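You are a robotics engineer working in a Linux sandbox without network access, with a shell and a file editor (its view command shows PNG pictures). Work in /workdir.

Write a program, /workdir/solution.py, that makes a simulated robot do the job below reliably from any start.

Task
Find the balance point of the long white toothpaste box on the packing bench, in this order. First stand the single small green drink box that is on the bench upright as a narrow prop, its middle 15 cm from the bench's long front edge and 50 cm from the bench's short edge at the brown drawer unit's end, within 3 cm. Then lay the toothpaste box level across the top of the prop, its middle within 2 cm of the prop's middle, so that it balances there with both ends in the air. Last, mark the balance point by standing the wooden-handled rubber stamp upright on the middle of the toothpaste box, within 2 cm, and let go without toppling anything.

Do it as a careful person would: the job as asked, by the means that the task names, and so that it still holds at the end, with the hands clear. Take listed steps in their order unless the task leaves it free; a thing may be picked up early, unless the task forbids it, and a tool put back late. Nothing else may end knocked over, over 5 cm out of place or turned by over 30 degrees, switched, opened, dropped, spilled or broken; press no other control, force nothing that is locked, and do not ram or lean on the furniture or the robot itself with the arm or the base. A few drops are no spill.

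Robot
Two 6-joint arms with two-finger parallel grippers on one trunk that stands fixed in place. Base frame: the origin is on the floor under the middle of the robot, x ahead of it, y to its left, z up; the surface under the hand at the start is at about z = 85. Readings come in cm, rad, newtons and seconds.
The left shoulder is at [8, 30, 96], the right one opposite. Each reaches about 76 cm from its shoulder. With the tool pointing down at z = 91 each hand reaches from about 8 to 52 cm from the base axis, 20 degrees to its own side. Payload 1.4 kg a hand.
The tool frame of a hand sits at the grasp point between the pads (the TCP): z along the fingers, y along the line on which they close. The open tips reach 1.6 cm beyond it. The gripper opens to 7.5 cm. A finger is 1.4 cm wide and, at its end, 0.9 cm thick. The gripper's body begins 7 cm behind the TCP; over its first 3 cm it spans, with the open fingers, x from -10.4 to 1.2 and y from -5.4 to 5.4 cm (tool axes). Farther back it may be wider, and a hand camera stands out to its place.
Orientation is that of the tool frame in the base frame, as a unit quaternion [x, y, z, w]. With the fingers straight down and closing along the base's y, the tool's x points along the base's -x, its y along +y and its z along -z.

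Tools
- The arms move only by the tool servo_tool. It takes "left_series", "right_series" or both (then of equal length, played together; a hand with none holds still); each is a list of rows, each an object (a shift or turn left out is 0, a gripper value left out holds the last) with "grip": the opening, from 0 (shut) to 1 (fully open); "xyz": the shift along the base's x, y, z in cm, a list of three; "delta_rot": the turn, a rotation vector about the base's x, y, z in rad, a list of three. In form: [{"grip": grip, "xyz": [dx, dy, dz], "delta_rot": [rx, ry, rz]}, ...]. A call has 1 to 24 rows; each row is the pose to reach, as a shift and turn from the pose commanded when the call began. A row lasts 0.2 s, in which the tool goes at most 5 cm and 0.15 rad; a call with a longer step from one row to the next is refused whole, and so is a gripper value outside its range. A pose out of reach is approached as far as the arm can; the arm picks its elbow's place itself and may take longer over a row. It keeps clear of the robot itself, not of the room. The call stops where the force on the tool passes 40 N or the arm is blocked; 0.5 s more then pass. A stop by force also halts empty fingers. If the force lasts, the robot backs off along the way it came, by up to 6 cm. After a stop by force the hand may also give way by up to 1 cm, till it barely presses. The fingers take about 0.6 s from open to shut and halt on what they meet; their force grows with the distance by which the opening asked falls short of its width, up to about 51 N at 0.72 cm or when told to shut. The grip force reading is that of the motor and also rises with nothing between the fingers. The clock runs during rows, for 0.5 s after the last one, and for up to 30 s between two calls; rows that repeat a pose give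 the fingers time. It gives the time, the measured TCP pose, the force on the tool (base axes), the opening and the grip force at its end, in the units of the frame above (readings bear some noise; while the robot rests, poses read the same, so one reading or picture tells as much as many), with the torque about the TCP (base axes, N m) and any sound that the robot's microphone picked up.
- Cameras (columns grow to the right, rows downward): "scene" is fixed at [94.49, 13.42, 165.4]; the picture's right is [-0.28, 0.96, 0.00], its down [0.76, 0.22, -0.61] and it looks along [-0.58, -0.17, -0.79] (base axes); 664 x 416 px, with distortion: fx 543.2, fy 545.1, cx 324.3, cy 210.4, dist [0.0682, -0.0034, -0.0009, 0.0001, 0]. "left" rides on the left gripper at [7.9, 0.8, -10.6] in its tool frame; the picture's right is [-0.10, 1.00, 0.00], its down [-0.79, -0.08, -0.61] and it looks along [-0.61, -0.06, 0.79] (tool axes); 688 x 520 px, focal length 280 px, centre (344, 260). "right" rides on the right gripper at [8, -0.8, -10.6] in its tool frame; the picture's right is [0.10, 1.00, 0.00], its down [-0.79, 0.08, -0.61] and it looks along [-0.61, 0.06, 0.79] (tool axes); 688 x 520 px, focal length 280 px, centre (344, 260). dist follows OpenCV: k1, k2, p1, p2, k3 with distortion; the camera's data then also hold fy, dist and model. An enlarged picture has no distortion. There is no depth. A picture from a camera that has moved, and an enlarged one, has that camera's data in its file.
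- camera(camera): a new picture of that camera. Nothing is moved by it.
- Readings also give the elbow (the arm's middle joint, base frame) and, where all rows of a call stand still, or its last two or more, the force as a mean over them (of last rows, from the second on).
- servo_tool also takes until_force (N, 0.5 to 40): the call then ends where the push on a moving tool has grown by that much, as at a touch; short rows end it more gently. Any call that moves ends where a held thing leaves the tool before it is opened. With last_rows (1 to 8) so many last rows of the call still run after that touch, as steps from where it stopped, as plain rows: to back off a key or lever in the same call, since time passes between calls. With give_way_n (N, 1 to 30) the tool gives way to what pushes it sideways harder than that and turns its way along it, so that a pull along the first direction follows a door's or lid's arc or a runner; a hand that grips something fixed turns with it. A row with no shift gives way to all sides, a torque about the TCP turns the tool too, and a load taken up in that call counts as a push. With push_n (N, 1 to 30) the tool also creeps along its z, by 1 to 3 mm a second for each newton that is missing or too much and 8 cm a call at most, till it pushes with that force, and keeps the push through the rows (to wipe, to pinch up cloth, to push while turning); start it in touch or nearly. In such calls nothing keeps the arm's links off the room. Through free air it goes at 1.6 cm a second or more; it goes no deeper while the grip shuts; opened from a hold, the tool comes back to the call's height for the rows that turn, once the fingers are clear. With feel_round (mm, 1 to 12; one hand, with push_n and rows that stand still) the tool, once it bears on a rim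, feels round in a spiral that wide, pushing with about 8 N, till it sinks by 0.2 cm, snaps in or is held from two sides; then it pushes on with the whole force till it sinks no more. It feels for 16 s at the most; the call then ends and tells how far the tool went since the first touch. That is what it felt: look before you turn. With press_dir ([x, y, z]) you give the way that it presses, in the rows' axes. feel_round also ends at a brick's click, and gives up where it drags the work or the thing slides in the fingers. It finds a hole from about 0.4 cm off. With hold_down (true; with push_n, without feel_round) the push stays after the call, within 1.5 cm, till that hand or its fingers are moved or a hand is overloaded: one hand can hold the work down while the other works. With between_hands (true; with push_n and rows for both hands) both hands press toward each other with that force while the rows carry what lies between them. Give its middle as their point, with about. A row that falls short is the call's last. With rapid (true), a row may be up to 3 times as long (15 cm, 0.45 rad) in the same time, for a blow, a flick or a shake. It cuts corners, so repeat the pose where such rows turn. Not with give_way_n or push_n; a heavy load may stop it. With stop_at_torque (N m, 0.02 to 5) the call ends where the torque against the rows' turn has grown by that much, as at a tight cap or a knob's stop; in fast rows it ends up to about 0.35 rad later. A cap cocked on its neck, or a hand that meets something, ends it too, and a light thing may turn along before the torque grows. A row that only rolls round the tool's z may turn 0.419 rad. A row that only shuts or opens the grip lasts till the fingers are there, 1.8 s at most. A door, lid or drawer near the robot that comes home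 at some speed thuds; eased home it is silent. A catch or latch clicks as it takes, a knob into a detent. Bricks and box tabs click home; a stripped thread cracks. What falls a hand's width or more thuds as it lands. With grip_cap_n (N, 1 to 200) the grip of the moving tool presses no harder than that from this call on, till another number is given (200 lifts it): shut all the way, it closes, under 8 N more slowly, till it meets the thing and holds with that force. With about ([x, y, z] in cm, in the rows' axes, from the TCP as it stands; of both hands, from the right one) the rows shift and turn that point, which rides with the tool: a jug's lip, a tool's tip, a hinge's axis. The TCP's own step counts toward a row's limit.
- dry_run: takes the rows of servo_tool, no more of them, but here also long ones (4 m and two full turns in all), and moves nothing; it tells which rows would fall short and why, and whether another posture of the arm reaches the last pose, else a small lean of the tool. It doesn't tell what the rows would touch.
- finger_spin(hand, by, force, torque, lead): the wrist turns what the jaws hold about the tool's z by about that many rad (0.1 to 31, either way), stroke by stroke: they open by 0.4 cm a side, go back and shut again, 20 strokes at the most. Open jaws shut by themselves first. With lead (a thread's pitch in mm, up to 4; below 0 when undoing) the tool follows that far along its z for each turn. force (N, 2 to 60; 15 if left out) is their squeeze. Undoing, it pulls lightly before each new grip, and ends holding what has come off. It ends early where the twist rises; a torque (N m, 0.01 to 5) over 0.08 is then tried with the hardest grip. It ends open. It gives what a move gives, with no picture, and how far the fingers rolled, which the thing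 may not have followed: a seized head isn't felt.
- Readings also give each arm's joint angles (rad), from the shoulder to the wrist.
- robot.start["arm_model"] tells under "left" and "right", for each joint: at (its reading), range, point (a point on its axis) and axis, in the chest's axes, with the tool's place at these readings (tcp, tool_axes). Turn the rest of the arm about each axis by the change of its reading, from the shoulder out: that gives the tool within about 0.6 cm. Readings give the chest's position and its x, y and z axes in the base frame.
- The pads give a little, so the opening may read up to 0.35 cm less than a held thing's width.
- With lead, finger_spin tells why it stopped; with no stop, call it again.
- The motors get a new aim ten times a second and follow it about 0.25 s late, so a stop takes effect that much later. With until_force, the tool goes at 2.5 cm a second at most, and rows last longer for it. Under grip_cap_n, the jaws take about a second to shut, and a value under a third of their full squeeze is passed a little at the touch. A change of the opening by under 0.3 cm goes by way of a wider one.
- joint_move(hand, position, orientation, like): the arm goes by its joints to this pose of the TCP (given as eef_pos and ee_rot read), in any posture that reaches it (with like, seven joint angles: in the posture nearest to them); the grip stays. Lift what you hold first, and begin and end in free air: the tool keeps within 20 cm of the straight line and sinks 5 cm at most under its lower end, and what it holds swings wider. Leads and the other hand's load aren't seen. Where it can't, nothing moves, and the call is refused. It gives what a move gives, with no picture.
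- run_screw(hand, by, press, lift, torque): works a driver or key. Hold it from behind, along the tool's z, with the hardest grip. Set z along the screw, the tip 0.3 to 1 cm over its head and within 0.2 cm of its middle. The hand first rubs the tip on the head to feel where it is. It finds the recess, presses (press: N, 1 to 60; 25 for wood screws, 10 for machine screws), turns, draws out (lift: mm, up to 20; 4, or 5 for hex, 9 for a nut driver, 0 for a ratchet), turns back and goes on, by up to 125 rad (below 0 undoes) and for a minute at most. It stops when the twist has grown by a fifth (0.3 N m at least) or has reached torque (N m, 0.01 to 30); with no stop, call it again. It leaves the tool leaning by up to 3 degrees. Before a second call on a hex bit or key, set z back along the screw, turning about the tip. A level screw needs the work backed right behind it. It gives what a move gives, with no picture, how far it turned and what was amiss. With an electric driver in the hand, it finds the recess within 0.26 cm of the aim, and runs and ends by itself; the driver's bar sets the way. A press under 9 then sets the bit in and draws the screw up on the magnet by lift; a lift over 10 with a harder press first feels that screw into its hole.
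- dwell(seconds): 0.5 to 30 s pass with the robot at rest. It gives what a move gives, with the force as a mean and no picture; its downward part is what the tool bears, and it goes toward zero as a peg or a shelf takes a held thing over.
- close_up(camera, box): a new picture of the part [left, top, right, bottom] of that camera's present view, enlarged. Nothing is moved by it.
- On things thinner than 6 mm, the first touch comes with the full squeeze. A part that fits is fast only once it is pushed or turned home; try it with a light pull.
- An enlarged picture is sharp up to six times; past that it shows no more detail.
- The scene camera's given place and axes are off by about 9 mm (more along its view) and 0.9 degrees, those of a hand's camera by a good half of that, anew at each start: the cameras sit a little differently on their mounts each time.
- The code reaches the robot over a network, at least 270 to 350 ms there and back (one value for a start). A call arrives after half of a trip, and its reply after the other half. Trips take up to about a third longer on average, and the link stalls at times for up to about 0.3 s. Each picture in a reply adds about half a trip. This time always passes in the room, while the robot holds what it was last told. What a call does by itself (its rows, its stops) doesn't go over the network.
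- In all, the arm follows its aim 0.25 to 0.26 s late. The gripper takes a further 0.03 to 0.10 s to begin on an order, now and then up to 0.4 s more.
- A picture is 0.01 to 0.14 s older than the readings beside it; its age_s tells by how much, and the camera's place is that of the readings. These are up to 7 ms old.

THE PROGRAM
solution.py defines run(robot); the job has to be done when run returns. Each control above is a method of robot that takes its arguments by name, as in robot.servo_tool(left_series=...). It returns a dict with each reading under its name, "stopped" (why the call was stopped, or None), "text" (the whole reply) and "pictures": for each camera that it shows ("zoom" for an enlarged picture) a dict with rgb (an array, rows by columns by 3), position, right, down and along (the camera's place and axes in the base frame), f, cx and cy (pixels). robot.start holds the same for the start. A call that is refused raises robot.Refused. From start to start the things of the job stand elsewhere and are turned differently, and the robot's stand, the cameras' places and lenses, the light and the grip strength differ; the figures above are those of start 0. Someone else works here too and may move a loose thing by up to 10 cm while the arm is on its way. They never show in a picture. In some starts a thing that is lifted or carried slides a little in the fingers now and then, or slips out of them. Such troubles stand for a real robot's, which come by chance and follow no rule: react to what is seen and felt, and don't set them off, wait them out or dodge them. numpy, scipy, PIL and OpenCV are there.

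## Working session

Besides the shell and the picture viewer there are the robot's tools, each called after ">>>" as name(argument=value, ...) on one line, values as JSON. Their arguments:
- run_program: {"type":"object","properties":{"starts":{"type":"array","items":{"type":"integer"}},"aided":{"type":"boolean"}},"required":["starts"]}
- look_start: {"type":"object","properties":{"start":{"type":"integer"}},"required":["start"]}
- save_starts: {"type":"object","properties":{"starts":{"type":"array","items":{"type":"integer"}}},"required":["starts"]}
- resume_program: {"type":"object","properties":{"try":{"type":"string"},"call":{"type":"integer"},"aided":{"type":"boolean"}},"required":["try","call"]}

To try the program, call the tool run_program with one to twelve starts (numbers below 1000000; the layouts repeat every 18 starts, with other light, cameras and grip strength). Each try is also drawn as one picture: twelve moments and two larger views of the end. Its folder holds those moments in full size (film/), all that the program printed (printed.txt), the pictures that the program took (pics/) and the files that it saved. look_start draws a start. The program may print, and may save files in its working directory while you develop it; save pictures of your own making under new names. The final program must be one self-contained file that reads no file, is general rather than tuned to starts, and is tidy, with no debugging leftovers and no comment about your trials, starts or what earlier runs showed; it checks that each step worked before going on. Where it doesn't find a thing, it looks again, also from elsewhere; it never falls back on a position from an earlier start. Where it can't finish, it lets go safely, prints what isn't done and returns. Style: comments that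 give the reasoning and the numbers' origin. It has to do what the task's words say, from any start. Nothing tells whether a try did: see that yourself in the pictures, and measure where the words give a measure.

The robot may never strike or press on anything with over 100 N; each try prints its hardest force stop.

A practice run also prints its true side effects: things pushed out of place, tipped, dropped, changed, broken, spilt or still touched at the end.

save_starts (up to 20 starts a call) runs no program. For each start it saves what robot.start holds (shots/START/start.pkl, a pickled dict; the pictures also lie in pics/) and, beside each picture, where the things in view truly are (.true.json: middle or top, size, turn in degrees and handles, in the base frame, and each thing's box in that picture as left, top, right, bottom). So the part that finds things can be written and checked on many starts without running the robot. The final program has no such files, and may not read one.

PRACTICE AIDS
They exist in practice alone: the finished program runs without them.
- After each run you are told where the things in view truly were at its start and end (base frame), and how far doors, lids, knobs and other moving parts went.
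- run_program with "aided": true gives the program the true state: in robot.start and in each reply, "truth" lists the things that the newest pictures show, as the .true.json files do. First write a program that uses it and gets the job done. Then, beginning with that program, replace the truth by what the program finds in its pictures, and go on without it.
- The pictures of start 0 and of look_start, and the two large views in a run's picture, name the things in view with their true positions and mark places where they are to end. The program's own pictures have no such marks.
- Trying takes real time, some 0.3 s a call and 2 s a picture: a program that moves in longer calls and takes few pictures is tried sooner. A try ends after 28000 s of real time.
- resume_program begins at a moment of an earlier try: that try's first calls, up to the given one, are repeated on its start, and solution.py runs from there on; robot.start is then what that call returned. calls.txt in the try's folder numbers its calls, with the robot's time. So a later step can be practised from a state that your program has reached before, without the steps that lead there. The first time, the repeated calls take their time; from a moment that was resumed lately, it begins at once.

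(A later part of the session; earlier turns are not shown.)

```bash
cd /workdir; cat src/a_base.py src/d_arm.py; cat /tmp/t_stuck0.py; cat dev/edit.py
```

```text
"""Stand the drink box as a prop, balance the toothpaste box on it, stand the stamp on top.

Units are cm and rad; a pose is a 4 x 4 matrix in the base frame unless its name says otherwise.

The arms' readings and the cameras' given places are off by more than the job allows, so all that
is seen goes into one least-squares estimate (World): outlines of known size are fitted to the
pictures, and the things' poses, the scene camera's error and the arms' joint offsets are solved
together. The job itself is a loop: look, take the first step that does not hold yet, plan it, do it.
"""
import itertools
from collections import namedtuple
from contextlib import suppress

import cv2
import numpy as np
from scipy.spatial import ConvexHull

BENCH_Z = 85.0                      # the surface under the hands, from the robot's description
FROM_FRONT, FROM_END = 15.0, 50.0   # the prop's place, from the task
OPEN = 7.5                          # the gripper's full opening
HANDS = ("left", "right")
X, Y, Z = np.eye(3)
DEG = np.pi / 180


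# ---------------------------------------------------------------------------------- geometry

def rotation(vector):
    return cv2.Rodrigues(np.asarray(vector, float))[0]


def rotvec(matrix):
    return cv2.Rodrigues(np.ascontiguousarray(matrix))[0].ravel()


def unit(v):
    return v / (np.linalg.norm(v, axis=-1, keepdims=True) + 1e-12)


def wrap(angle):
    return (angle + np.pi) % (2 * np.pi) - np.pi


def ramp(value, low, high):
    return np.clip((value - low) / (high - low), 0, 1)


def grid(*axes):
    return np.array(list(itertools.product(*axes)), float)


def span(half, step):
    """Evenly spaced values from -half to half, zero among them."""
    return step * np.arange(-int(half / step + 1e-6), int(half / step + 1e-6) + 1)


def pose(turn=np.eye(3), place=(0, 0, 0)):
    T = np.eye(4)
    T[:3, :3], T[:3, 3] = turn, place
    return T


def inverse(T):
    return pose(T[:3, :3].T, -T[:3, :3].T @ T[:3, 3])


def apply(T, points):
    return np.asarray(points) @ T[:3, :3].T + T[:3, 3]


def nudge(T, shift=(0, 0, 0), turn=(0, 0, 0)):
    """T shifted, and turned about its own origin; both in base axes."""
    return pose(rotation(turn) @ T[:3, :3], T[:3, 3] + shift)


def twists_about(point):
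    """Maps a small (shift, turn about point) to the same motion as (shift, turn about the origin)."""
    M = np.eye(6)
    M[:3, 3:] = np.cross(point, np.eye(3)).T
    return M


def lean(T):
    """Angle of a pose's z axis from the vertical."""
    return np.arccos(np.clip(T[2, 2], -1, 1))


def aside(a, b):
    """Horizontal distance between two poses."""
    return np.linalg.norm(a[:2, 3] - b[:2, 3])


def apart(a, b):
    """Distance and angle between two poses."""
    return np.linalg.norm(a[:3, 3] - b[:3, 3]), np.linalg.norm(rotvec(a[:3, :3] @ b[:3, :3].T))


def off_by(a, b, lever):
    """The distance between two poses, or what the turn between them makes at `lever` cm if that is more."""
    return max(np.multiply(apart(a, b), (1, lever)))


def tool_pose(point, heading, tilt):
    """The fingers close along a level line and point `tilt` from straight down toward `heading`."""
    return pose(rotation(heading * Z) @ rotation(-tilt * Y) @ np.diag([-1.0, 1.0, -1.0]), point)


class Solid:
    """A convex body: its corners, and planes [n, d] with n . p + d <= 0 inside."""

    def __init__(self, corners, planes=None):
        self.corners = np.asarray(corners, float)
        self.planes = np.unique(ConvexHull(corners).equations.round(6), axis=0) if planes is None else planes

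    @staticmethod
    def box(size, middle=(0, 0, 0)):
        half, normals = np.divide(size, 2), np.vstack([np.eye(3), -np.eye(3)])
        corners = grid(*[(-h, h) for h in half]) + middle
        return Solid(corners, np.c_[normals, -np.tile(half, 2) - normals @ np.asarray(middle, float)])

    @staticmethod
    def bar(a, b, width):
        along = unit(b - a)
        across = unit(np.cross(along, Z + 0.01 * X))
        frame = pose(np.c_[along, across, np.cross(along, across)], (a + b) / 2)
        return Solid.box((np.linalg.norm(b - a) + width, width, width)).at(frame)

    def at(self, T):
        return Solid(apply(T, self.corners), self.planes @ inverse(T))

    def skin(self, step=1.5):
        """Points about `step` apart all over the surface."""
        points = []
        for triangle in self.corners[ConvexHull(self.corners).simplices]:
            n = int(np.linalg.norm(triangle - np.roll(triangle, 1, 0), axis=1).max() / step * 2) + 1
            points += [np.array([i, j, n - i - j]) @ triangle / n for i in range(n + 1) for j in range(n + 1 - i)]
        points = np.vstack([self.corners, points])
        return np.vstack([self.corners, points[np.unique((points / step).round(), axis=0, return_index=True)[1]]])

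    def entry(self, eye, rays):
        """How many ray lengths from the eye each ray enters the solid; infinite where it misses."""
        slope = rays @ self.planes[:, :3].T
        crossing = -(self.planes[:, :3] @ eye + self.planes[:, 3]) / np.where(abs(slope) < 1e-9, 1e-9, slope)
        enter = np.where(slope <= -1e-9, crossing, -np.inf).max(-1)
        leave = np.where(slope > -1e-9, crossing, np.inf).min(-1)
        return np.where((enter < leave) & (leave > 0), enter, np.inf)


def distances(points, solids):
    """Lower bounds of the distances from the solids (rows) to the points (columns); below zero inside."""
    if not solids:
        return np.full((1, len(points)), np.inf)
    planes = np.vstack([solid.planes for solid in solids])
    firsts = np.cumsum([0] + [len(solid.planes) for solid in solids[:-1]])
    return np.maximum.reduceat(planes[:, :3] @ points.T + planes[:, 3:], firsts)


class Unknown:
    """Numbers to be estimated, expected near zero with the spread `sigma`."""

    def __init__(self, sigma):
        self.sigma = np.array(sigma, float)
        self.x = np.zeros(len(self.sigma))


class Node(Unknown):
    """An estimated pose: a first guess, and an unknown shift and turn from it."""

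    def __init__(self, guess, sigma):
        super().__init__(sigma)
        self.guess = guess

    def pose(self):
        return nudge(self.guess, self.x[:3], self.x[3:])

    def motions(self):
        """Each unknown that the pose hangs on, with the motion that it gives to the pose."""
        return [(self, twists_about(self.guess[:3, 3] + self.x[:3]))]


def spread(sideways, up, tilt, yaw):
    return [sideways, sideways, up, tilt * DEG, tilt * DEG, yaw * DEG]


# ------------------------------------------------------------------------------------- the arms

class Arm:
    """Kinematics, shape and state of one arm. Joint vectors are as the motors read them."""
    # N cm per rad, fitted to how far the joints give under a held load.
    STIFFNESS = np.array([8000, 8000, 8000, 1000, 1000, 1000])
    FINGER = [(0.7, 0, 1.6), (0.7, 0.3, 1.6), (0.2, 0, 1.6), (-1, 0, 0.9), (-1, 0.3, 0.9), (1, 2.05, -5.3),
              (-6.5, 0, -7), (-6.5, 2, -7), (1.2, 0, -7), (1.2, 2, -7)]     # round OpenFingers.TRACE, up to the body
    LINK = 9.0      # the links and wrist motors are no thicker than this

    def __init__(self, start, hand):
        model, chest = start["arm_model"][hand], np.array(start["chest position"])
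        self.hand, self.side = hand, 1 if hand == "left" else -1
        self.real = [k for k, axis in enumerate(model["axis"]) if np.any(axis)]    # one entry is a placeholder
        self.zero, self.limits = np.array(model["at"])[self.real], np.array(model["range"])[self.real]
        self.points, self.axes = np.array(model["point"])[self.real] + chest, unit(np.array(model["axis"])[self.real])
        self.tool = pose(rotation(rotvec(np.array(model["tool_axes"]).T)), model["tcp"] + chest)
        # The readings are off by 2 to 6 degrees in all, most of it in the wrist.
        self.offsets = Unknown(np.array([0.8, 1.8, 1.8, 2.5, 2, 2.5]) * DEG)
        self.shot, self.held = None, None   # the latest Shot; the held Thing
        self.grasp, self.seat = None, None  # its pose in the tool as last measured, and as expected (see Hold)
        self.borne = 0.0                    # the weight that the command allows for
        self.read(start)
        self.given_mount = inverse(self.chain(self.joints)[0]) @ given_pose(start["pictures"][hand])
        self.mount = self.given_mount
        self.fingers = [Solid(np.array(self.FINGER) * [1, side, 1]) for side in (-1, 1)]
        # The gripper's body as described, its motor, and the camera with its stalk as the pictures show them.
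        self.parts = [Solid.box((11.6, 11.6, 3.5), (-4.6, 0, -8.75)), Solid.box((7, 7, 10), (-4.4, 0, -15.5)),
                      Solid.box((11.4, 3, 4.4), (4.7, self.mount[1, 3], -11.9))]
        self.finger_skins = [finger.skin() for finger in self.fingers]
        self.part_skin = np.vstack([part.skin(2.0) for part in self.parts])

    def read(self, reply):
        self.joints = np.array(reply[self.hand + "_joint angles"])[self.real]
        self.opening = reply[self.hand + "_gripper_width"]

    def chain(self, angles):
        """The tool's pose, and a point on and the direction of each joint's axis."""
        R, t, points, axes = np.eye(3), np.zeros(3), [], []
        for point, axis, angle in zip(self.points, self.axes, angles - self.zero):
            points.append(R @ point + t)
            axes.append(R @ axis)
            R = R @ rotation(axis * angle)
            t = points[-1] - R @ point
        return pose(R, t) @ self.tool, np.array(points), np.array(axes)

    def pose(self, joints=None):
        """Where the tool truly is at these joint readings (or the present ones), as well as is known."""
        T = self.chain((self.joints if joints is None else joints) + self.offsets.x)[0]
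        return nudge(T, self.shot.x[:3], self.shot.x[3:]) if self.shot else T

    def solve(self, T, seed=None, margin=0.12):
        """Joint readings that bring the tool to T, `margin` within their ranges; None if there are none."""
        if self.shot:
            T = nudge(T, -self.shot.x[:3], -self.shot.x[3:])
        low, high = self.limits[:, 0] + margin, self.limits[:, 1] - margin
        low[2] += 3 * margin    # a nearly straight elbow cannot lift, and a command past the reach is cut short
        joints = (self.zero if seed is None else seed).copy()
        for _ in range(25):
            now, points, axes = self.chain(joints + self.offsets.x)
            error = np.r_[(T[:3, 3] - now[:3, 3]) / 20, rotvec(T[:3, :3] @ now[:3, :3].T)]
            if np.linalg.norm(error) < 5e-4:
                return joints
            J = np.vstack([np.cross(axes, now[:3, 3] - points).T / 20, axes.T])
            change = np.linalg.solve(J.T @ J + 1e-3 * np.eye(6), J.T @ error)
            before, joints = joints, np.clip(joints + change * min(1, 0.6 / abs(change).max()), low, high)
            if abs(joints - before).max() < 0.02 * np.linalg.norm(error):   # stuck at a limit
                break
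        return None

    def droop(self, joints, weight):
        """What to add to a command so that the soft joints carry this weight (N) at the fingers."""
        T, points, axes = self.chain(joints)
        return weight * np.cross(axes, T[:3, 3] - points)[:, 2] / self.STIFFNESS

    def strain(self, joints):
        """A cost that grows as the joints near their limits, where no room is left for corrections."""
        room = np.minimum(joints - self.limits[:, 0], self.limits[:, 1] - joints) - [0, 0, 0.4, 0, 0, 0]
        return 4 * np.sum(np.maximum(0, 0.7 - room) ** 2) + 0.1 * np.sum((joints - self.limits.mean(1))[3:] ** 2)

    def solids(self, for_own_camera=False):
        T, points = self.pose(), self.chain(self.joints + self.offsets.x)[1]
        fingers = [f.at(pose(place=side * self.opening / 2 * Y)) for f, side in zip(self.fingers, (-1, 1))]
        if for_own_camera:
            return [solid.at(T) for solid in fingers + self.parts[:2]]
        links = [Solid.bar(a, b, self.LINK) for a, b in zip(points[1:], points[2:])]
        return [solid.at(T) for solid in fingers + self.parts] + links

    def skin(self, joints, opening):
        """The tool's pose, and points on the fingers, on the rest of the hand and along the links' middles."""
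        T, points = self.pose(joints), self.chain(joints + self.offsets.x)[1]
        fingers = np.vstack([skin + side * opening / 2 * Y for skin, side in zip(self.finger_skins, (-1, 1))])
        links = np.vstack([np.linspace(a, b, 6) for a, b in zip(points[2:], points[3:])])
        return T, apply(T, fingers), apply(T, self.part_skin), links


class Shot(Unknown):
    """The pose of a hand's camera at one stop of the arm. Its own unknown is what the joint offsets leave over."""

    def __init__(self, arm):
        # Measured against fitted camera poses: about 2 mm and 0.3 degrees, and twice that under a load.
        super().__init__(np.array(spread(0.2, 0.2, 0.3, 0.3)) * (2 if arm.held else 1))
        self.arm, self.joints, self.mount = arm, arm.joints.copy(), arm.mount

    def tool(self):
        return nudge(self.arm.chain(self.joints + self.arm.offsets.x)[0], self.x[:3], self.x[3:])

    def pose(self):
        return self.tool() @ self.mount

    def motions(self):
        T, points, axes = self.arm.chain(self.joints + self.arm.offsets.x)
        return [(self, twists_about(T[:3, 3])), (self.arm.offsets, np.vstack([np.cross(points, axes).T, axes.T]))]


class Hold(Unknown):
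    """The pose of a held thing at one Shot: about where it was seated when taken, or was last seen to slide to."""

    def __init__(self, shot):
        # Along the pads it may creep by some millimetres and degrees; across them there is only their give.
        super().__init__(np.r_[0.8, 0.12, 0.8, np.where(np.any(shot.arm.held.kind.loose, 0), 3, 1.3) * DEG])
        self.shot, self.guess = shot, shot.arm.seat

    def grasp(self):
        return pose(rotation(self.x[3:]), self.x[:3]) @ self.guess

    def pose(self):
        return self.shot.tool() @ self.grasp()

    def motions(self):
        tool = self.shot.tool()
        return [(self, twists_about(tool[:3, 3]) @ np.kron(np.eye(2), tool[:3, :3]))] + self.shot.motions()
import sys; sys.path.insert(0,'/workdir/dev')
from util import *
S=pickle.load(open('/workdir/held/stuck.pkl','rb'))
w=World(Fake(pickle.load(open('/workdir/shots/111/start.pkl','rb')))); P=Planner(w,1.2,0.8)
w.front=Node(S['front'],np.ones(6))
for h,a in w.arms.items(): a.joints,a.offsets.x,a.opening,a.mount=S['arms'][h]
for t,T in zip(w.stack,S['stack']): t.put(T)
for T in S['goods']: g=Thing(PINK); g.put(T); w.goods.append(g)
a=w.arms['right']; T=a.pose(); ob=P.obstacles(a)
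print(a.limits.T, P.gaps(a,a.joints,ob))
for name,Q in (('back',P.backed(T)),('up',nudge(T,7*Z))):
    for m in (0.12,0.04):
        q=a.solve(Q,a.joints,m); print(name,m,q, None if q is None else P.gaps(a,q,ob).min())
def sub(p, *pairs):
    s=open('/workdir/'+p).read()
    for a,b in pairs:
        assert s.count(a)==1, (p, a, s.count(a))
        s=s.replace(a,b)
    open('/workdir/'+p,'w').write(s)
def between(p, a, b, new):
    s=open('/workdir/'+p).read(); i=s.index(a); j=s.index(b,i) if b else len(s)
    open('/workdir/'+p,'w').write(s[:i]+new+s[j:])
```

```bash
cd /workdir; cat src/e_world.py
```

```text
# --------------------------------------------------------------------------------- what is where

class Thing:
    """A loose thing. Its node is None while its place is unknown, and is renewed whenever it may have moved."""

    def __init__(self, kind):
        self.kind, self.node, self.support = kind, None, None      # the support is another Thing, or None for the bench
        self.handled = False    # only a thing that has been in the fingers can have been turned over
        self.tried = []         # the tool's poses in which taking it has been tried since it was last held

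    def pose(self):
        return self.node.pose()

    def solids(self):
        return [solid.at(self.pose()) for solid in self.kind.solids]

    def corners(self):
        return np.vstack([solid.corners for solid in self.solids()])

    def top(self):
        return self.pose()[2, 3] + self.kind.drop(-self.pose())

    def floor(self):
        return self.support.top() if self.support else BENCH_Z

    def put(self, T):
        """Start a new estimate near pose T, at rest on its support. On another thing it shares that thing's errors."""
        sigma = spread(3, 0.15, 1.5, 20) if self.support else spread(3, 0.04, 0.3, 20)
        self.node = Node(settled(self.kind, T, self.floor()), sigma)


def settled(kind, T, floor):
    """The pose nearest to T in which the kind rests on a level surface at height `floor`."""
    ups = [(turn @ alike)[2] * sign for turn in kind.rests() for alike in [np.eye(3)] + kind.lookalikes()
           for sign in ([1, 1, 1], [-1, -1, 1])]
    up = T[:3, :3] @ max(ups, key=lambda up: up @ T[2, :3])
    level = nudge(T, turn=unit(np.cross(up, Z)) * np.arccos(min(1, up[2])))
    level[2, 3] = floor + kind.drop(level)
    return level


class World:
    """Takes the pictures and keeps the estimate of the bench, the things, the scene camera and the arms."""
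    # How far one view's fit may leave the pose tried: enough for the camera's remaining error.
    SLACK = spread(1.5, 0.4, 1.5, 15)

    def __init__(self, robot):
        self.robot, start = robot, robot.start
        self.arms = {hand: Arm(start, hand) for hand in HANDS}
        # The scene camera is stated to be off by about 9 mm and 0.9 degrees.
        self.scene = Node(given_pose(start["pictures"]["scene"]), spread(0.8, 0.8, 0.7, 0.7))
        self.lenses = start["pictures"]
        self.drink, self.paste, self.stamp = Thing(DRINK), Thing(PASTE), Thing(STAMP)
        self.stack, self.goods = [self.drink, self.paste, self.stamp], []
        self.front, self.end, self.end_guesses = None, None, []     # the bench's edges
        self.sightings, self.greys = [], {}

    # ---- pictures

    def resting(self):
        held = [arm.held for arm in self.arms.values()]
        return [thing for thing in self.stack + self.goods if thing.node and thing not in held]

    def solids(self, but=()):
        """The resting and held things."""
        solids = [solid for thing in self.resting() if thing not in but for solid in thing.solids()]
        return solids + [solid.at(arm.pose() @ arm.grasp) for arm in self.arms.values()
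                         if arm.held and arm.held not in but for solid in arm.held.kind.solids]

    def camera(self, name):
        if name == "scene":
            return self.scene
        arm = self.arms[name]
        if arm.shot is None or abs(arm.shot.joints - arm.joints).max() > 0.003:
            arm.shot = Shot(arm)
        return arm.shot

    def view_of(self, name, picture):
        view = View(picture, self.camera(name), [s for a in self.arms.values() for s in a.solids(a.hand == name)])
        # Grey is the bench's median colour; where little of the bench shows, that camera's last grey is kept.
        bench = apply(inverse(view.camera.pose()), grid(np.arange(38, 60), np.arange(-35, 42), [BENCH_Z]))
        bench = bench[view.sees(bench, view.cover(self.solids()))]
        if len(bench) > 60:
            self.greys[name] = np.median(read(view.colour, view.pixels(bench)), 0)
        view.grey = self.greys.get(name, np.median(view.colour, (0, 1)))
        return view

    def look(self, name, points=None):
        """A new picture, enlarged round the points if they are small in it."""
        lens = self.lenses[name]
        size = np.array(lens["rgb"].shape[1::-1])
        if points is not None:
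            points = apply(inverse(self.camera(name).pose()), points)
            pixels = lens["f"] * points[:, :2] / np.maximum(points[:, 2:], 1) + [lens["cx"], lens["cy"]]
            pixels, margin = np.clip(pixels, 0, size), 4 * lens["f"] / max(points[:, 2].mean(), 1)
            # Finer than 0.5 mm a pixel is of no use: the edges themselves are rounder than that.
            share = max(((np.ptp(pixels, axis=0) + 2 * margin) / size).max(), margin / 80)
            if share < 0.75:
                low = np.clip((pixels.min(0) + pixels.max(0) - share * size) / 2, 0, (1 - share) * size)
                box = [int(v) for v in (*low, *(low + share * size))]
                return self.view_of(name, self.robot.close_up(camera=name, box=box)["pictures"]["zoom"])
        return self.view_of(name, self.robot.camera(camera=name)["pictures"][name])

    def add(self, sightings):
        """Take sightings, given with their nodes, into the estimate. Gives the nodes of those that fit in."""
        for sighting, node in sightings:
            sighting.node = node
        new = [sighting for sighting, _ in sightings]
        while new:
            trial = Adjustment(self.sightings + new, 100)
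            trial.take()
            surprises = Adjustment(self.sightings + new, 100).surprises(len(new))
            # An outline that sits on the wrong edges can score well, but would bend the whole estimate.
            # The limit is wide (a sound one makes about 6), as the shapes are only good to a millimetre.
            if max(surprises) < 45:
                self.sightings += new
                for leniency in (12, 4, 2):
                    Adjustment(self.sightings, leniency).take()
                break
            trial.take(0)
            del new[np.argmax(surprises)]
        return [sighting.node for sighting in new]

    # ---- the cameras

    def fit_mount(self, arm, picture):
        """Find how the camera sits on the hand from where it sees its own open fingers."""
        view = View(picture, Node(arm.given_mount, np.ones(6)), [])
        view.grey = np.percentile(view.colour[:view.size[1] * 2 // 3], 60, axis=(0, 1))
        # The mount is stated to be off by about 5 mm and 0.5 degrees.
        shifts = grid(*[span(1.6, 0.2)] * 3)
        sighting = search(view, FINGERS, [pose()], shifts, spread(0.5, 0.5, 0.4, 0.4), view.cover([]))
        if sighting.good:
            arm.mount, arm.shot = inverse(sighting.node.pose()) @ arm.given_mount, None
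        return sighting.good

    def calibrate(self, name):
        """Match a hand's view to the known things, though its camera may be turned by up to 9 degrees."""
        view, things = self.look(name), self.resting()
        turns = np.array([rotation(turn) for turn in grid(span(9, 0.75), span(9, 0.75), span(8, 2)) * DEG])
        cover, camera = view.cover([]), view.camera.pose()
        scores = sum(rate(view, thing.kind, marks_in(view, thing.kind, thing.pose())[0], cover,
                          lambda points: points @ turns, 3.0) for thing in things)
        seeming = camera @ pose(turns[np.argmax(scores)].T) @ inverse(camera)
        shifts = grid(span(2, 0.5), span(2, 0.5), span(3, 3)) @ camera[:3, :3].T
        found = []
        for thing in things:
            cover = view.cover([solid.at(seeming) for solid in self.solids(but=[thing])])
            sighting = search(view, thing.kind, [seeming @ thing.pose()], shifts, spread(1.5, 1.5, 2, 4), cover)
            if sighting.good:
                found.append((sighting, thing.node))
        if len(found) < 2 or len(self.add(found)) < 2:  # one thing alone may be a false match
            return False
        self.confirm(things, [self.look(name, np.vstack([thing.corners() for thing in things]))])
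        return True

    def confirm(self, things, views):
        """Those of the things that show where they are expected. Their sightings also pin down the cameras."""
        found = []
        for view, thing in itertools.product(views, things):
            cover = view.cover(self.solids(but=[thing]))
            sighting = refine(view, thing.kind, thing.pose(), spread(0.6, 0.6, 1, 3), cover)
            if sighting.good and sighting.share > 0.45 and np.linalg.norm(sighting.node.x[:3]) < 0.9:
                found.append((sighting, thing.node))
        nodes = self.add(found)
        return [thing for thing in things if thing.node in nodes]

    # ---- the bench

    def sweep(self, view, edge, lines):
        """Try rows of lines in the bench's plane, from its middle outward, for the first long step in colour."""
        relative = inverse(view.camera.pose()) @ np.array(lines)
        points = np.einsum("abij,nj->abni", relative[..., :3, :3], edge.marks(None).points) + relative[..., None, :3, 3]
        flat, along = points.reshape(-1, *points.shape[2:]), (relative[..., :3, :3] @ edge.along).reshape(-1, 1, 3)
        cover, pixels, normals = view.cover(self.solids()), view.pixels(flat), view.normals(flat, along)
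        # A step shows both near the line and farther from it; a joint between floor tiles or a soft shadow does not.
        near, far = [np.linalg.norm(read(view.contrast, pixels + side) - read(view.contrast, pixels - side), axis=-1)
                     for side in (1.5 * normals, 5 * normals)]
        step, seen = np.clip(2 * near - 0.5 * far, 0, far), view.sees(flat, cover)
        scores = ((seen * step / (step + 0.07)).sum(1) / (seen.sum(1) + 8)).reshape(points.shape[:2])
        best = scores.max(1)
        if best.max() < 0.3:
            return None
        first = np.argmax(best > max(0.3, 0.7 * best.max()))
        first += best[first:first + 6].argmax()
        sighting = refine(view, edge, lines[first][scores[first].argmax()], spread(1, 0.01, 0.01, 1), cover)
        return sighting if sighting.good else None

    def find_front(self, view):
        """The robot stands within reach of the front edge, and nearly square to it."""
        lines = [[pose(rotation(yaw * Z), (x, 0, BENCH_Z)) for yaw in span(6, 0.75) * DEG]
                 for x in np.arange(46, 20, -0.25)]
        sighting = self.sweep(view, FRONT_EDGE, lines)
        if sighting:
            self.front = Node(sighting.node.pose(), spread(5, 0.02, 0.02, 5))
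            self.add([(sighting, self.front)])

    def find_end(self, view):
        """The short edge is square to the front edge. A shadow's rim can pass for it, so two views have to agree."""
        lines = [[self.front.pose() @ pose(rotation(yaw * Z), (FROM_FRONT, y, 0)) for yaw in span(2, 1) * DEG]
                 for y in np.arange(35, 80, 0.2)]
        sighting = self.sweep(view, END_EDGE, lines)
        if sighting:
            agreeing = [s for s in self.end_guesses if abs(s.node.pose()[1, 3] - sighting.node.pose()[1, 3]) < 2]
            self.end_guesses.append(sighting)
            if agreeing:
                self.end = Node(sighting.node.pose(), spread(5, 0.02, 0.02, 2))
                self.add([(s, self.end) for s in agreeing + [sighting]])

    def prop_place(self):
        front = self.front.pose()
        return apply(front, (FROM_FRONT, (inverse(front) @ self.end.pose())[1, 3] - FROM_END, 0))

    # ---- the things

    def candidates(self, view, thing):
        """Sightings of a thing anywhere on the bench, with their merits: each patch of its colour is tried."""
        kind, camera, others = thing.kind, view.camera.pose(), self.solids(but=[thing])
        cover, length = view.cover(others), np.linalg.norm(kind.size)
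        per_cm = view.f / np.linalg.norm(camera[:3, 3] - [50, 0, BENCH_Z])
        alike = view.cover([solid for other in self.resting() if other.kind is kind for solid in other.solids()])
        unexplained = cv2.resize(alike, view.size.tolist(), interpolation=cv2.INTER_NEAREST) > 1e5
        patches = cv2.morphologyEx((unexplained & (view.likeness(kind) > 0.5)).astype(np.uint8), cv2.MORPH_CLOSE,
                                   np.ones((int((0.3 + 8 * kind.colour_reach) * per_cm) + 1,) * 2))
        _, _, stats, middles = cv2.connectedComponentsWithStats(patches)
        for (_, _, width, height, area), middle in zip(stats[1:], middles[1:]):
            ray = camera[:3, :3] @ view.rays(middle)
            for k, turns in enumerate(kind.outlines()[:1 if kind is PINK else None]):     # these are never handled
                depth = (BENCH_Z + kind.drop(turns[0]) - camera[2, 3]) / ray[2]
                place = camera[:3, 3] + depth * ray
                # Within the arms' reach, and at least 3 square cm of colour.
                if depth > 0 and 25 < place[0] < 78 and abs(place[1]) < 55 and area * (depth / view.f) ** 2 > 3:
                    # A patch shorter or longer than the thing leaves more doubt about where its middle is.
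                    reach = min(9, 2.5 + abs(np.hypot(width, height) * depth / view.f - length) / 2)
                    shifts = grid(span(reach, 0.5), span(reach, 0.5), [0])
                    shifts = shifts[distances(place + shifts, others).min(0) > 0.5]
                    if len(shifts):
                        sighting = search(view, kind, [pose(turn, place) for turn in turns], shifts, self.SLACK, cover)
                        yield sighting.merit * (0.8 if k else 1), sighting      # in doubt, it has not fallen
                        if sighting.merit > 0.8:
                            break

    def find(self, thing, views, cameras=(), doubt=0.0):
        """Search whole views for a thing on the bench, and make sure of it in enlarged views of these cameras."""
        thing.node, thing.support = None, None
        ranked = sorted((pair for view in views for pair in self.candidates(view, thing)), key=lambda pair: -pair[0])
        for _, rough in ranked[:4]:
            T = settled(thing.kind, rough.node.pose(), BENCH_Z)
            points = apply(T, thing.kind.skin)
            # Two things cannot be in one place, though one may lean on the other.
            if (rough.score > 0.3 and distances(points, self.solids()).min() > -1
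                    and self.relocate(thing, [self.look(name, points) for name in cameras] or views, T, doubt=doubt)):
                return True
        return False

    def find_on(self, thing, support, views):
        """Search the top of a support, where a thing may have stayed when it slipped."""
        kind, top = thing.kind, np.r_[support.pose()[:2, 3], support.top()]
        poses = [pose(turn, top + kind.drop(turn) * Z) for turns in kind.outlines() for turn in turns]
        T, found = self.agreed(kind, views, [view.cover(self.solids()) for view in views], poses,
                               grid(span(3, 0.5), span(3, 0.5), [0]), self.SLACK)
        thing.support = support
        return len(found) > 1 and self.relocate(thing, views, settled(kind, T, top[2]))

    def find_goods(self, view):
        """The pink boxes stand next to the things of the job: they are to be kept clear of, and are good landmarks."""
        while len(self.goods) < 4 and self.find(thing := Thing(PINK), [view]):
            self.goods.append(thing)

    def agreed(self, kind, views, covers, poses, shifts, slack, expected=None, doubt=0.0):
        """The pose that the views together bear out best, and their sightings of it.

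        Each view's own best is tried too, unless the expected pose is plainly right. The votes must outweigh `doubt`.
        """
        near = grid(*[span(0.8, 0.4)] * 3)      # the cameras may disagree by this much

        def borne_out(guess):
            found = [search(view, kind, [guess], near, slack, cover) for view, cover in zip(views, covers)]
            # A view that plainly shows nothing there outvotes one doubtful match, but not a clear one.
            vote = sum(max(-0.15, s.share * (s.score - kind.pass_mark)) for s in found)
            found = [s for s in found if vote > doubt and s.good and apart(s.node.pose(), guess)[0] < 1.8]
            # Half hidden, a thing may fit a turned outline nearly as well: a turn needs a better fit than a shift does.
            handicap = 0 if guess is expected or expected is None else min(0.2, 0.04 + apart(guess, expected)[1])
            return vote - handicap if found else -np.inf, found

        options = [(-np.inf, []) if expected is None else borne_out(expected)]
        if sum(s.merit for s in options[0][1]) < 0.78 * len(views):
            bests = [search(view, kind, poses, shifts, slack, cover) for view, cover in zip(views, covers)]
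            options += [borne_out(s.node.pose()) for s in bests if s.good]
        _, found = max(options, key=lambda option: option[0])
        return max(found, key=lambda s: s.merit).node.pose() if found else None, found

    def relocate(self, thing, views, T, reach=1.6, doubt=0.0):
        """Measure a resting thing anew within `reach` of pose T. Tells whether it is there."""
        kind, covers = thing.kind, [view.cover(self.solids(but=[thing])) for view in views]

        def near(T, doubt):
            yaws = kind.yaw_step * span(2 * reach, 1)
            poses = [nudge(T @ pose(twin), turn=yaw * Z) for twin in kind.twins for yaw in yaws]
            shifts = grid(span(reach, 0.4), span(reach, 0.4), [0])
            return self.agreed(kind, views, covers, poses, shifts, self.SLACK, T if thing.node else None, doubt)

        T, found = near(T, doubt)
        if found and kind.emblem and (thing.handled or T[2, 2] < 0.7):
            # An emblem makes 0.2 to 0.9, depending on the camera; grain, shadows and other print seldom make 0.1.
            # Where none shows, a known thing is taken to lie as it did, and a newly found one as it should.
            options = [T] + [T @ pose(turn) for turn in kind.lookalikes()]
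            best = np.argmax([emblem_shows(kind, option, views, covers)
                              + 0.2 * (option is T if thing.node else option[2, 2] > 0.7) for option in options])
            if best:
                T, found = near(settled(kind, options[best], thing.floor()), 0.0)
        if found:
            before = thing.node
            thing.put(T)
            if self.add([(s, thing.node) for s in found]):
                return True
            thing.node = before
        return False

    def relocate_held(self, arm, views):
        """Measure how the held thing sits in the fingers. Tells whether it is seen there."""
        thing, shot = arm.held, self.camera(arm.hand)
        tool, covers = shot.tool(), [view.cover(self.solids(but=[thing])) for view in views]
        poses = [tool @ pose(rotation(angle * axis)) @ arm.grasp
                 for axis in thing.kind.loose for angle in span(45, 3) * DEG]
        shifts = grid(span(3.6, 0.4), [0], span(3.6, 0.4)) @ tool[:3, :3].T
        T, found = self.agreed(thing.kind, views, covers, poses, shifts, spread(0.6, 0.6, 4, 5), tool @ arm.grasp)
        # The hand's own camera sees it too foreshortened to place it alone.
        if all(s.lens.camera is shot for s in found):
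            return False
        # One view's fit may stray by itself. If all have shifted, or all have turned, it has slid in the fingers.
        shifted, turned = np.min([apart(s.node.pose(), tool @ arm.seat) for s in found], axis=0) > (1.2, 10 * DEG)
        if shifted or turned:
            seen = inverse(tool) @ T
            arm.seat = thing.kind.seated(seen if turned else pose(arm.seat[:3, :3], seen[:3, 3]), arm.seat)
        hold = Hold(shot)
        if not self.add([(s, hold) for s in found]):
            return False
        thing.node, arm.grasp = hold, hold.grasp()
        return True
```

```bash
cd /workdir; cat src/b_kinds.py; cat dev/tail.py; cat dev/mksab.py
```

```text
# ------------------------------------------------------------------------ what things look like

# What an eye should see of a thing, in the thing's frame: points on its edges with the edges' directions;
# the outward direction where the thing's own colour ends at that edge (else zero); and points that
# should (inside) and should not (outside) have that colour.
Marks = namedtuple("Marks", "points along outward inside outside")


def box_marks(size, eye, step, middle=np.zeros(3)):
    """Edge points of a box with their directions and, on its silhouette, outward directions."""
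    half, eye = np.divide(size, 2), eye - middle
    rows = []
    for a, signs in itertools.product(range(3), itertools.product((-1, 1), repeat=2)):
        others = [k for k in range(3) if k != a]
        faces_seen = np.sum(signs * eye[others] > half[others])
        if faces_seen:
            # The edges are rounded by 1 to 2 mm, so they show slightly inside the box, and not at its corners.
            points = np.zeros((max(3, int(size[a] / step)), 3))
            points[:, a] = np.linspace(-1, 1, len(points)) * (half[a] - 0.35)
            points[:, others] = signs * (half[others] - 0.05)
            along = np.tile(np.eye(3)[a], (len(points), 1))
            outward = unit(np.cross(along, points - eye))
            outward *= np.sign(outward[:, others] @ signs)[:, None] * (faces_seen == 1)
            rows.append(np.hstack([points + middle, along, outward]))
    return np.hsplit(np.vstack(rows), 3) if rows else [np.zeros((0, 3))] * 3


def face_points(size, eye, shares, middle=np.zeros(3), axes=range(3)):
    """Points on the faces that the eye sees; `shares` gives their places along each axis, from -1 to 1."""
    half, eye = np.divide(size, 2), eye - middle
    faces = [grid(*[[np.sign(eye[a])] if k == a else shares[k] for k in range(3)]) * half + middle
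             for a in axes if abs(eye[a]) - half[a] > 0.2 * np.linalg.norm(eye)]
    return np.vstack(faces) if faces else np.zeros((0, 3))


class Carton:
    """A box of one colour, standing on its x-y face.

    Colours are given as hue (direction, degrees) and chroma (length) of (log R/G, log B/G) relative to the
    bench's grey, which cancels each camera's brightness and colour cast. `hue` is (middle, half width) and
    `chroma` the range over which the colour goes from doubtful to certain, both read off the cameras' pictures.
    An outline is believed if it scores above `pass_mark`. `emblem` is the place and hue of a print on the +y face;
    it is repeated on the -y face, and tells which way up the box is.
    """
    yaw_step = 9 * DEG      # a step of the search moves a corner by about 0.5 cm
    period = np.pi          # the yaw after which its looks repeat
    colour_reach = 0.0      # how far from an inside point its colour may lie
    loose = [Y]             # the tool's axes about which it can turn between the pads
    twins = [np.eye(3)]     # the turns that keep the same way up and hardly change its looks

    def __init__(self, name, size, hue, chroma, pass_mark, weight=0.0, squeeze=0.0, emblem=None):
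        self.name, self.size, self.hue, self.chroma, self.pass_mark = name, np.array(size), hue, chroma, pass_mark
        self.weight, self.squeeze, self.emblem = weight, squeeze, emblem
        self.solids = self.body()
        self.skin = np.vstack([solid.skin() for solid in self.solids])

    def body(self):
        return [Solid.box(self.size)]

    def rests(self):
        """The turns, apart from yaw, in which it can rest on a level surface; the proper one first."""
        return [np.eye(3), rotation(np.pi / 2 * Y), rotation(np.pi / 2 * Y) @ rotation(np.pi / 2 * Z)]

    def outlines(self):
        """For each way of resting, the turns to be tried in a search."""
        return [[rotation(yaw * Z) @ turn for yaw in np.arange(0, self.period, self.yaw_step)] for turn in self.rests()]

    def lookalikes(self):
        """The turns about its own axes that leave its outline much the same, but not which way is up."""
        return [rotation(np.pi * Y)]

    def grips(self, turn):
        """Where to take it when it is turned so: points and closing lines in its own frame, widths and costs."""
        # Above the middle, so that it hangs upright by itself and the hand's camera stays clear of the bench.
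        # Across its narrow side, the open fingers have the more room.
        return [(height * Z, np.eye(3)[k], self.size[k], 1.0 - k) for k in (0, 1) if abs(turn[2, k]) < 0.3
                for height in ([2.5] if abs(turn[2, 2]) > 0.7 else [2.5, 0.5])]

    def seated(self, seen, square):
        """The pose in the tool nearest to the one seen: the pads centre it, and hold it as square as `square` is."""
        turn = rotvec(seen[:3, :3] @ square[:3, :3].T)
        return pose(rotation(turn * Y) @ square[:3, :3], seen[:3, 3] * [1, 0, 1])

    def drop(self, turn):
        """How far the lowest point lies below the middle."""
        return -(self.skin @ turn[2, :3]).min()

    def likeness(self, colour):
        a, b = colour[..., 1], colour[..., 2]
        off_hue = abs(wrap(np.arctan2(b, a) - self.hue[0] * DEG)) / DEG
        return ramp(np.hypot(a, b), *self.chroma) * ramp(-off_hue, -1.5 * self.hue[1], -self.hue[1])

    def marks(self, eye):
        points, along, outward = box_marks(self.size, eye, 0.5)
        inside = face_points(self.size, eye, [(-0.7, 0, 0.7), (-0.7, 0, 0.7), np.linspace(-0.88, 0.88, 6)])
        return Marks(points, along, outward, inside, (points + 0.7 * outward)[outward.any(1)][::2])


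class StripedCarton(Carton):
    """A long white box, told from the pale bench by a blue stripe along one edge of its top and of each side."""
    yaw_step, period, colour_reach = 4 * DEG, 2 * np.pi, 0.2
    twins = [np.eye(3), rotation(np.pi * Z)]
    STRIPES = [(Z, -Y), (Y, -Z), (-Y, -Z)]      # each printed face, and the way across it to its stripe (5 mm wide)

    def rests(self):
        return [rotation(k * np.pi / 2 * X) for k in range(4)]

    def lookalikes(self):
        return self.rests()[1:]     # its section is nearly square

    def grips(self, turn):
        # Best at its middle, where its weight does not turn it in the fingers.
        return [(x * X, np.eye(3)[k], self.size[k], abs(x)) for k in (1, 2) if abs(turn[2, k]) < 0.3
                for x in (0, -2, 2, -5.5, 5.5)]

    def marks(self, eye):
        (points, along, outward), ends = box_marks(self.size, eye, 0.6), box_marks(self.size, eye, 0.3)
        long, short = along[:, 0] > 0, ends[1][:, 0] == 0
        white = face_points(self.size, eye, [(-0.9, -0.7, 0.7, 0.9), (0,), (0,)], axes=(1, 2))
        inside, outside = [points[:0]], [(points + 0.9 * outward)[long & outward.any(1)][::4], white]
        blue_ends = np.zeros_like(points)
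        for face, across in self.STRIPES:
            if (eye - face * self.size / 2) @ face > 0.22 * np.linalg.norm(eye):
                blue_ends[long & (points @ face > 0) & (points @ across > 0)] = across
                # Only the ends of a stripe tell where the box lies lengthwise, so the points crowd there.
                middle = (face + across) * self.size / 2 - 0.25 * across
                inside.append(middle + np.outer(np.outer((-1, 1), (1, 3, 5, 6.5, 7.3, 7.8, 8.3, 8.8)), X))
                outside.append(middle + np.outer(np.outer((-1, 1), np.linspace(9.9, 11.4, 8)), X))
        return Marks(np.vstack([points[long], ends[0][short]]), np.vstack([along[long], ends[1][short]]),
                     np.vstack([blue_ends[long], 0 * ends[2][short]]), np.vstack(inside), np.vstack(outside))


class Stamp(Carton):
    """A wooden block on a rubber plate, with a turned handle; measured on enlarged side views."""
    yaw_step, period = 12 * DEG, 2 * np.pi
    loose = [X, Y, Z]       # it is held by its round knob, which can roll any way
    BLOCK, BLOCK_MIDDLE = np.array([6.1, 3.1, 1.7]), np.array([0, 0, -2.7])
    HANDLE = np.array([(0.86, -1.85), (0.72, -0.7), (0.69, -0.1), (0.86, 0.5), (1.26, 1.3), (1.49, 2.0), (1.5, 2.5),
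                       (1.3, 3.1), (0.8, 3.58), (0.05, 3.88)])     # (radius, height above the stamp's middle)
    KNOB = np.array([0, 0, 2.25])

    def body(self):
        ring = np.array([(np.cos(a), np.sin(a)) for a in np.arange(8) * np.pi / 4])
        neck, knob = [Solid(np.vstack([np.c_[r * ring, np.full(8, z)] for r, z in self.HANDLE[rows]]))
                      for rows in ([0, 2], [2, 5, 7, 9])]
        return [Solid.box((6.2, 3.2, 2.05), (0, 0, -2.875)), neck, knob]

    def rests(self):
        # Upright; on the block's long side, the handle level; on the block's end, tipped till the knob touches.
        return [np.eye(3), rotation(np.pi / 2 * Y) @ rotation(np.pi / 2 * Z), rotation(111 * DEG * Y)]

    def lookalikes(self):
        return []

    def grips(self, turn):
        # The knob is round, so any level line across the handle will do.
        lines = [rotation(angle * Z) @ X for angle in np.arange(0, 180, 15) * DEG]
        return [(self.KNOB, line, 2 * self.HANDLE[:, 0].max(), 0.0) for line in lines if abs(turn[2] @ line) < 0.15]

    def seated(self, seen, _square):
        return nudge(seen, -apply(seen, self.KNOB) * Y)

    def marks(self, eye):
        block = box_marks(self.BLOCK, eye, 0.35, self.BLOCK_MIDDLE)
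        rim = block[2].any(1)
        # The handle's silhouette: on each circle of its profile, where the surface normal is square to the view.
        shares = np.linspace(0, 1, 3, endpoint=False)[:, None, None] + 1 / 6
        r, z = (self.HANDLE[:-1] + shares * np.diff(self.HANDLE, axis=0)).reshape(-1, 2).T
        dr, dz = np.tile(np.diff(self.HANDLE, axis=0), (3, 1)).T
        cosine = (r - dr / dz * (z - eye[2])) / (np.hypot(*eye[:2]) + 1e-6)
        r, z, dr, dz, cosine = [np.tile(v[abs(cosine) < 1], 2) for v in (r, z, dr, dz, cosine)]
        angle = np.arctan2(eye[1], eye[0]) + np.repeat([1, -1], len(r) // 2) * np.arccos(cosine)
        radial = np.c_[np.cos(angle), np.sin(angle), 0 * angle]
        handle, normal = r[:, None] * radial + z[:, None] * Z, unit(dz[:, None] * radial - dr[:, None] * Z)
        points = np.vstack([block[0][rim], handle])
        along = np.vstack([block[1][rim], unit(np.cross(normal, handle - eye))])
        outward = np.vstack([block[2][rim], normal])
        # Wood in front of wood shows no edge: keep the points just beside which the view passes the stamp by.
        free = np.all([np.isinf(s.entry(eye, points + 0.3 * outward - eye)) for s in self.solids[1:]], axis=0)
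        free[rim.sum():] &= np.isinf(self.solids[0].entry(eye, (handle + 0.2 * normal - eye)))
        points, along, outward = points[free], along[free], outward[free]
        knob = self.KNOB + 1.4 * unit(eye - self.KNOB) + grid(*[(-0.6, 0.6)] * 3)
        neck = np.outer([-1.2, -0.4, 0.4, 1.1], Z) + 0.7 * unit(eye * [1, 1, 0])
        faces = face_points(self.BLOCK, eye, [(-0.8, -0.4, 0.4, 0.8), (-0.6, 0.6), (0.4,)], self.BLOCK_MIDDLE)
        # The knob counts twice: it is plain wood from every side, whereas the block bears a label.
        return Marks(points, along, outward, np.vstack([knob, knob, neck, faces]), (points + 0.6 * outward)[::2])


class OpenFingers:
    """The two open fingers as their own hand's camera sees them, in the tool frame."""
    colour_reach, pass_mark = 0.0, 0.5
    # One finger's silhouette, traced in hand-camera pictures: back edge, tip, outer edge; y from the pad's face.
    TRACE = np.array([(-3.77, 0, -3.1), (-0.99, -0.02, 0.92), (0.32, -0.02, 1.6), (0.66, 0.22, 1.58),
                      (0.88, 0.6, -1.54), (0.94, 1.4, -3.58), (1.0, 2.03, -5.28)])

    def likeness(self, colour):
        return ramp(-colour[..., 0], 0.3, 0.6)      # the fingers are less than half as bright as the bench

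    def marks(self, eye):
        rows = []
        for side, (a, b, n) in itertools.product((-1, 1), zip(self.TRACE, self.TRACE[1:], (12, 6, 3, 8, 6, 4))):
            points = (a + np.outer((np.arange(n) + 0.5) / n, b - a) + OPEN / 2 * Y) * [1, side, 1]
            along = np.tile(unit((b - a) * [1, side, 1]), (n, 1))
            rows.append(np.hstack([points, along, side * unit(np.cross(along, points - eye))]))
        points, along, outward = np.hsplit(np.vstack(rows), 3)
        return Marks(points, along, outward, points - 0.15 * outward, points + 0.25 * outward)


class BenchEdge:
    """One edge of the bench's top: a line through its frame's origin, of which a stretch is looked at."""
    colour_reach, pass_mark = 0.0, 0.45

    def __init__(self, along, stretch):
        self.along, self.stretch = along, stretch

    def likeness(self, colour):
        return np.zeros(colour.shape[:-1], np.float32)

    def marks(self, _eye):
        points = np.outer(np.arange(*self.stretch, 0.7), self.along)
        return Marks(points, np.tile(self.along, (len(points), 1)), 0 * points, points[:0], points[:0])


# Sizes are measured on enlarged pictures, weights (N) from the arm's sag. The drink box is soft: it is
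# squeezed flatter by 2 mm at a grip of 11 N and dents at the full one. The other two are stiff.
# A true outline scores about 0.7 to 0.9; each pass mark lies between that and what a misplaced outline scores.
DRINK = Carton("drink box", (5.3, 4.0, 12.5), hue=(-121, 24), chroma=(0.04, 0.09), pass_mark=0.58,
               weight=2.6, squeeze=12, emblem=((0, 2.0, 2.2), 0))
PASTE = StripedCarton("toothpaste box", (18.5, 4.2, 3.8), hue=(128, 24), chroma=(0.05, 0.14), pass_mark=0.6,
                      weight=1.2, squeeze=35, emblem=((-6.05, 2.1, 0), 128))
STAMP = Stamp("stamp", (6.2, 3.2, 7.8), hue=(-48, 12), chroma=(0.14, 0.26), pass_mark=0.53, weight=0.4, squeeze=25)
# The nearest of the other goods. Two of them stand side by side, and an outline across both can score 0.6.
PINK = Carton("pink box", (8.5, 5.8, 10.0), hue=(18, 24), chroma=(0.05, 0.10), pass_mark=0.68)
FINGERS = OpenFingers()
# The robot faces the bench's front edge; seen from there, the brown drawer unit stands off the left end.
FRONT_EDGE, END_EDGE = BenchEdge(Y, (-48, 44)), BenchEdge(X, (2 - FROM_FRONT, 36 - FROM_FRONT))



# ======================= development harness (not part of the final program)
import pickle, time as _time, traceback, os, sys
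np.set_printoptions(precision=2, suppress=True, linewidth=200)
_KEY = {'drink box': 'barley', 'toothpaste box': 'tooth', 'stamp': 'rubber', 'pink box': 'pink'}
def _pack(r):
    r = dict(r); r['pictures'] = {k: dict(p, rgb=None) for k, p in (r.get('pictures') or {}).items()}
    return r
class Logged:
    def __init__(s, robot):
        s.r, s.start, s.Refused, s.n, s.truth, s.t = robot, robot.start, robot.Refused, 0, {}, 0
        s.f = open('log.pkl', 'wb') if type(robot).__name__ != 'Replay' else None
        s.note('start', {}, robot.start)
    def note(s, name, kw, r):
        if s.f: pickle.dump((name, kw, _pack(r)), s.f); s.f.flush()
        s.t = r.get('time', s.t) or s.t
        for t in r.get('truth') or []:
            s.truth[t['name']] = t
    def __getattr__(s, name):
        def call(**kw):
            if s.n > 700: raise RuntimeError('call cap')
            r = getattr(s.r, name)(**kw); s.n += 1; s.note(name, kw, r)
            if name == 'servo_tool' and ('short' in r['text'] or 'sound' in r['text'].lower()): _p('   TEXT', [l for l in r['text'].split('\n') if 'short' in l or 'sound' in l.lower()])
            return r
        return call
_L = None; _OUT = None
def _p(*a):
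    print('[%3d %3.0fs]' % (_L.n, _L.t), *a, file=_OUT, flush=True)
def _d(T): return '(%.1f %.1f %.1f y%.0f l%.1f)' % (*T[:3, 3], np.degrees(np.arctan2(T[1, 0], T[0, 0])), lean(T) / DEG)
def _tr(thing):
    for n, t in _L.truth.items():
        if n.startswith(_KEY[thing.kind.name]) and thing.kind is not PINK and 'centre' in t:
            return ' true %s y%s t%s err %s' % (t['centre'], t.get('yaw'), t.get('tilt'), thing.pose()[:3, 3] - t['centre'])
    return ''
def _wrap(cls, name, after=None, before=None):
    old = getattr(cls, name)
    def new(self, *a, **k):
        if before: before(self, *a, **k)
        r = old(self, *a, **k)
        if after: after(self, r, *a, **k)
        return r
    setattr(cls, name, new)
_VIEWS = []
def _on_view(w, v, name, pic):
    _VIEWS.append([_L.n, name, v.rgb, v.centre, []])
def _on_add(w, r, pairs):
    for s, node in pairs:
        if s not in w.sightings: _p('    DROPPED', getattr(getattr(s.lens.camera, 'arm', None), 'hand', 'scene'), getattr(s.kind, 'name', 'edge'), '%.2f/%.2f' % (s.score, s.share)); s.score = -s.score
        for e in _VIEWS[-8:]:
            if e[3] is s.lens.centre:
                e[4].append((s.lens.pixels(apply(inverse(s.lens.camera.pose()) @ node.pose(), s.points)), s.score, s.share))
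    _flush(8)
def _flush(keep):
    while len(_VIEWS) > keep:
        n, name, rgb, _, ss = _VIEWS.pop(0); im = rgb.copy()
        for uv, sc, sh in ss:
            for q in uv: cv2.circle(im, (int(round(q[0])), int(round(q[1]))), 1, (0, 255, 255), -1)
            q = np.clip(uv.min(0), (0, 30), (600, 500)); cv2.putText(im, '%.2f/%.2f' % (sc, sh), (int(q[0]), int(q[1]) - 3), 0, .6, (255, 255, 0), 2)
        cv2.putText(im, '%d %s' % (n, name), (3, 20), 0, .7, (255, 80, 80), 2)
        os.makedirs('ov', exist_ok=True); cv2.imwrite('ov/%03d.jpg' % n, im[..., ::-1])
def _ss(w, node): return ' '.join('%s%.2f' % (getattr(getattr(s.lens.camera, 'arm', None), 'hand', 's')[0], s.score) for s in w.sightings if s.node is node)
_wrap(World, 'view_of', _on_view); _wrap(World, 'add', _on_add)
_wrap(World, 'relocate', lambda w, r, t, *a, **k: _p('  relocate', t.kind.name, (_d(t.pose()) + ' ' + _ss(w, t.node) + _tr(t)) if r else 'FAILED'))
_wrap(World, 'relocate_held', lambda w, r, a, *x: _p('  held', (_d(a.held.pose()) + ' ' + _ss(w, a.held.node) + ' grasp %s' % a.grasp[:3, 3] + _tr(a.held)) if r else 'FAILED'))
_wrap(World, 'calibrate', lambda w, r, n: _p('  calibrate', n, r, w.arms[n].offsets.x / DEG, w.scene.x[:3], w.scene.x[3:] / DEG))
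_wrap(World, 'fit_mount', lambda w, r, a, p: r or _p('  MOUNT FAILED', a.hand))
_wrap(World, 'find_end', lambda w, r, v: _p('  end', [round(float(s.node.pose()[1, 3]), 1) for s in w.end_guesses], w.end and w.prop_place()))
_wrap(World, 'find_front', lambda w, r, v: _p('  front', w.front and _d(w.front.pose())))
_wrap(Job, 'review', lambda j, r: _p('review', *[('\n        %s %s n%d%s' % (t.kind.name, _d(t.pose()), len(_ss(j.world, t.node).split()), _tr(t))) if t.node else '\n        %s MISSING' % t.kind.name for t in j.world.stack], j.world.end and j.world.prop_place()))
_wrap(Job, 'pick', lambda j, r, p: _p('picked width %.2f' % p.arm.opening), lambda j, p: _p('PLAN', p.thing.kind.name, p.arm.hand, 'cost %.1f' % p.cost, 'tilt %.0f' % (180 - lean(p.thing.pose() @ inverse(p.grasp)) / DEG), 'to', p.goal.point()))
_wrap(Job, 'measure_grasp', lambda j, r, a: _p('  slid %.2f' % apart(a.grasp, _G[0])[0]), lambda j, a: _G.__setitem__(0, a.grasp)); _G = [None]
_wrap(Job, 'lower', lambda j, r, a, g, t: _p('  lowered gap %.2f' % ((a.pose() @ a.grasp)[2, 3] - g.pose(a.held.kind, t)[2, 3])))
_wrap(Job, 'line_up', lambda j, r, a, g, t, h: _p('  lined up', h, (a.pose() @ a.grasp)[:3, 3] - g.pose(a.held.kind, t)[:3, 3]))
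_wrap(Job, 'reach', lambda j, r, a, T, *x, **k: _p('    reach', a.hand, _d(T), 'miss', a.pose()[:3, 3] - T[:3, 3], '%.1f deg' % (apart(a.pose(), T)[1] / DEG)))
_old_es = emblem_shows; _ES = []
def emblem_shows(*a):
    r = _old_es(*a); _ES.append(round(float(r), 2)); return r
_wrap(World, 'relocate', lambda w, r, *a, **k: (_ES and _p('     emblem', _ES), _ES.clear()))
_old_init = Setback.__init__
Setback.__init__ = lambda s, *a: (_old_init(s, *a), _p('SETBACK', *a))[0]
_run = run
def run(robot):
    global _L, _OUT
    _OUT = open('trace.txt', 'w'); _L = Logged(robot); t0 = _time.process_time()
    try: _run(_L)
    except Exception as e: type(e).__name__ == 'End' or _p(traceback.format_exc()[-900:]); raise
    finally: _flush(0); print('calls', _L.n, 'cpu %.0f' % (_time.process_time() - t0))
import sys, pickle
sc = eval(sys.argv[1]); T = {}
for s, v in sc.items():
    st = pickle.load(open('/workdir/shots/%d/start.pkl' % s, 'rb')); T[tuple(st['left_eef_pos'] + st['right_eef_pos'])] = v
open('/workdir/dev/tail_sab.py', 'w').write(open('/workdir/dev/tail.py').read() + open('/workdir/dev/sab.py').read() % repr(T))
```

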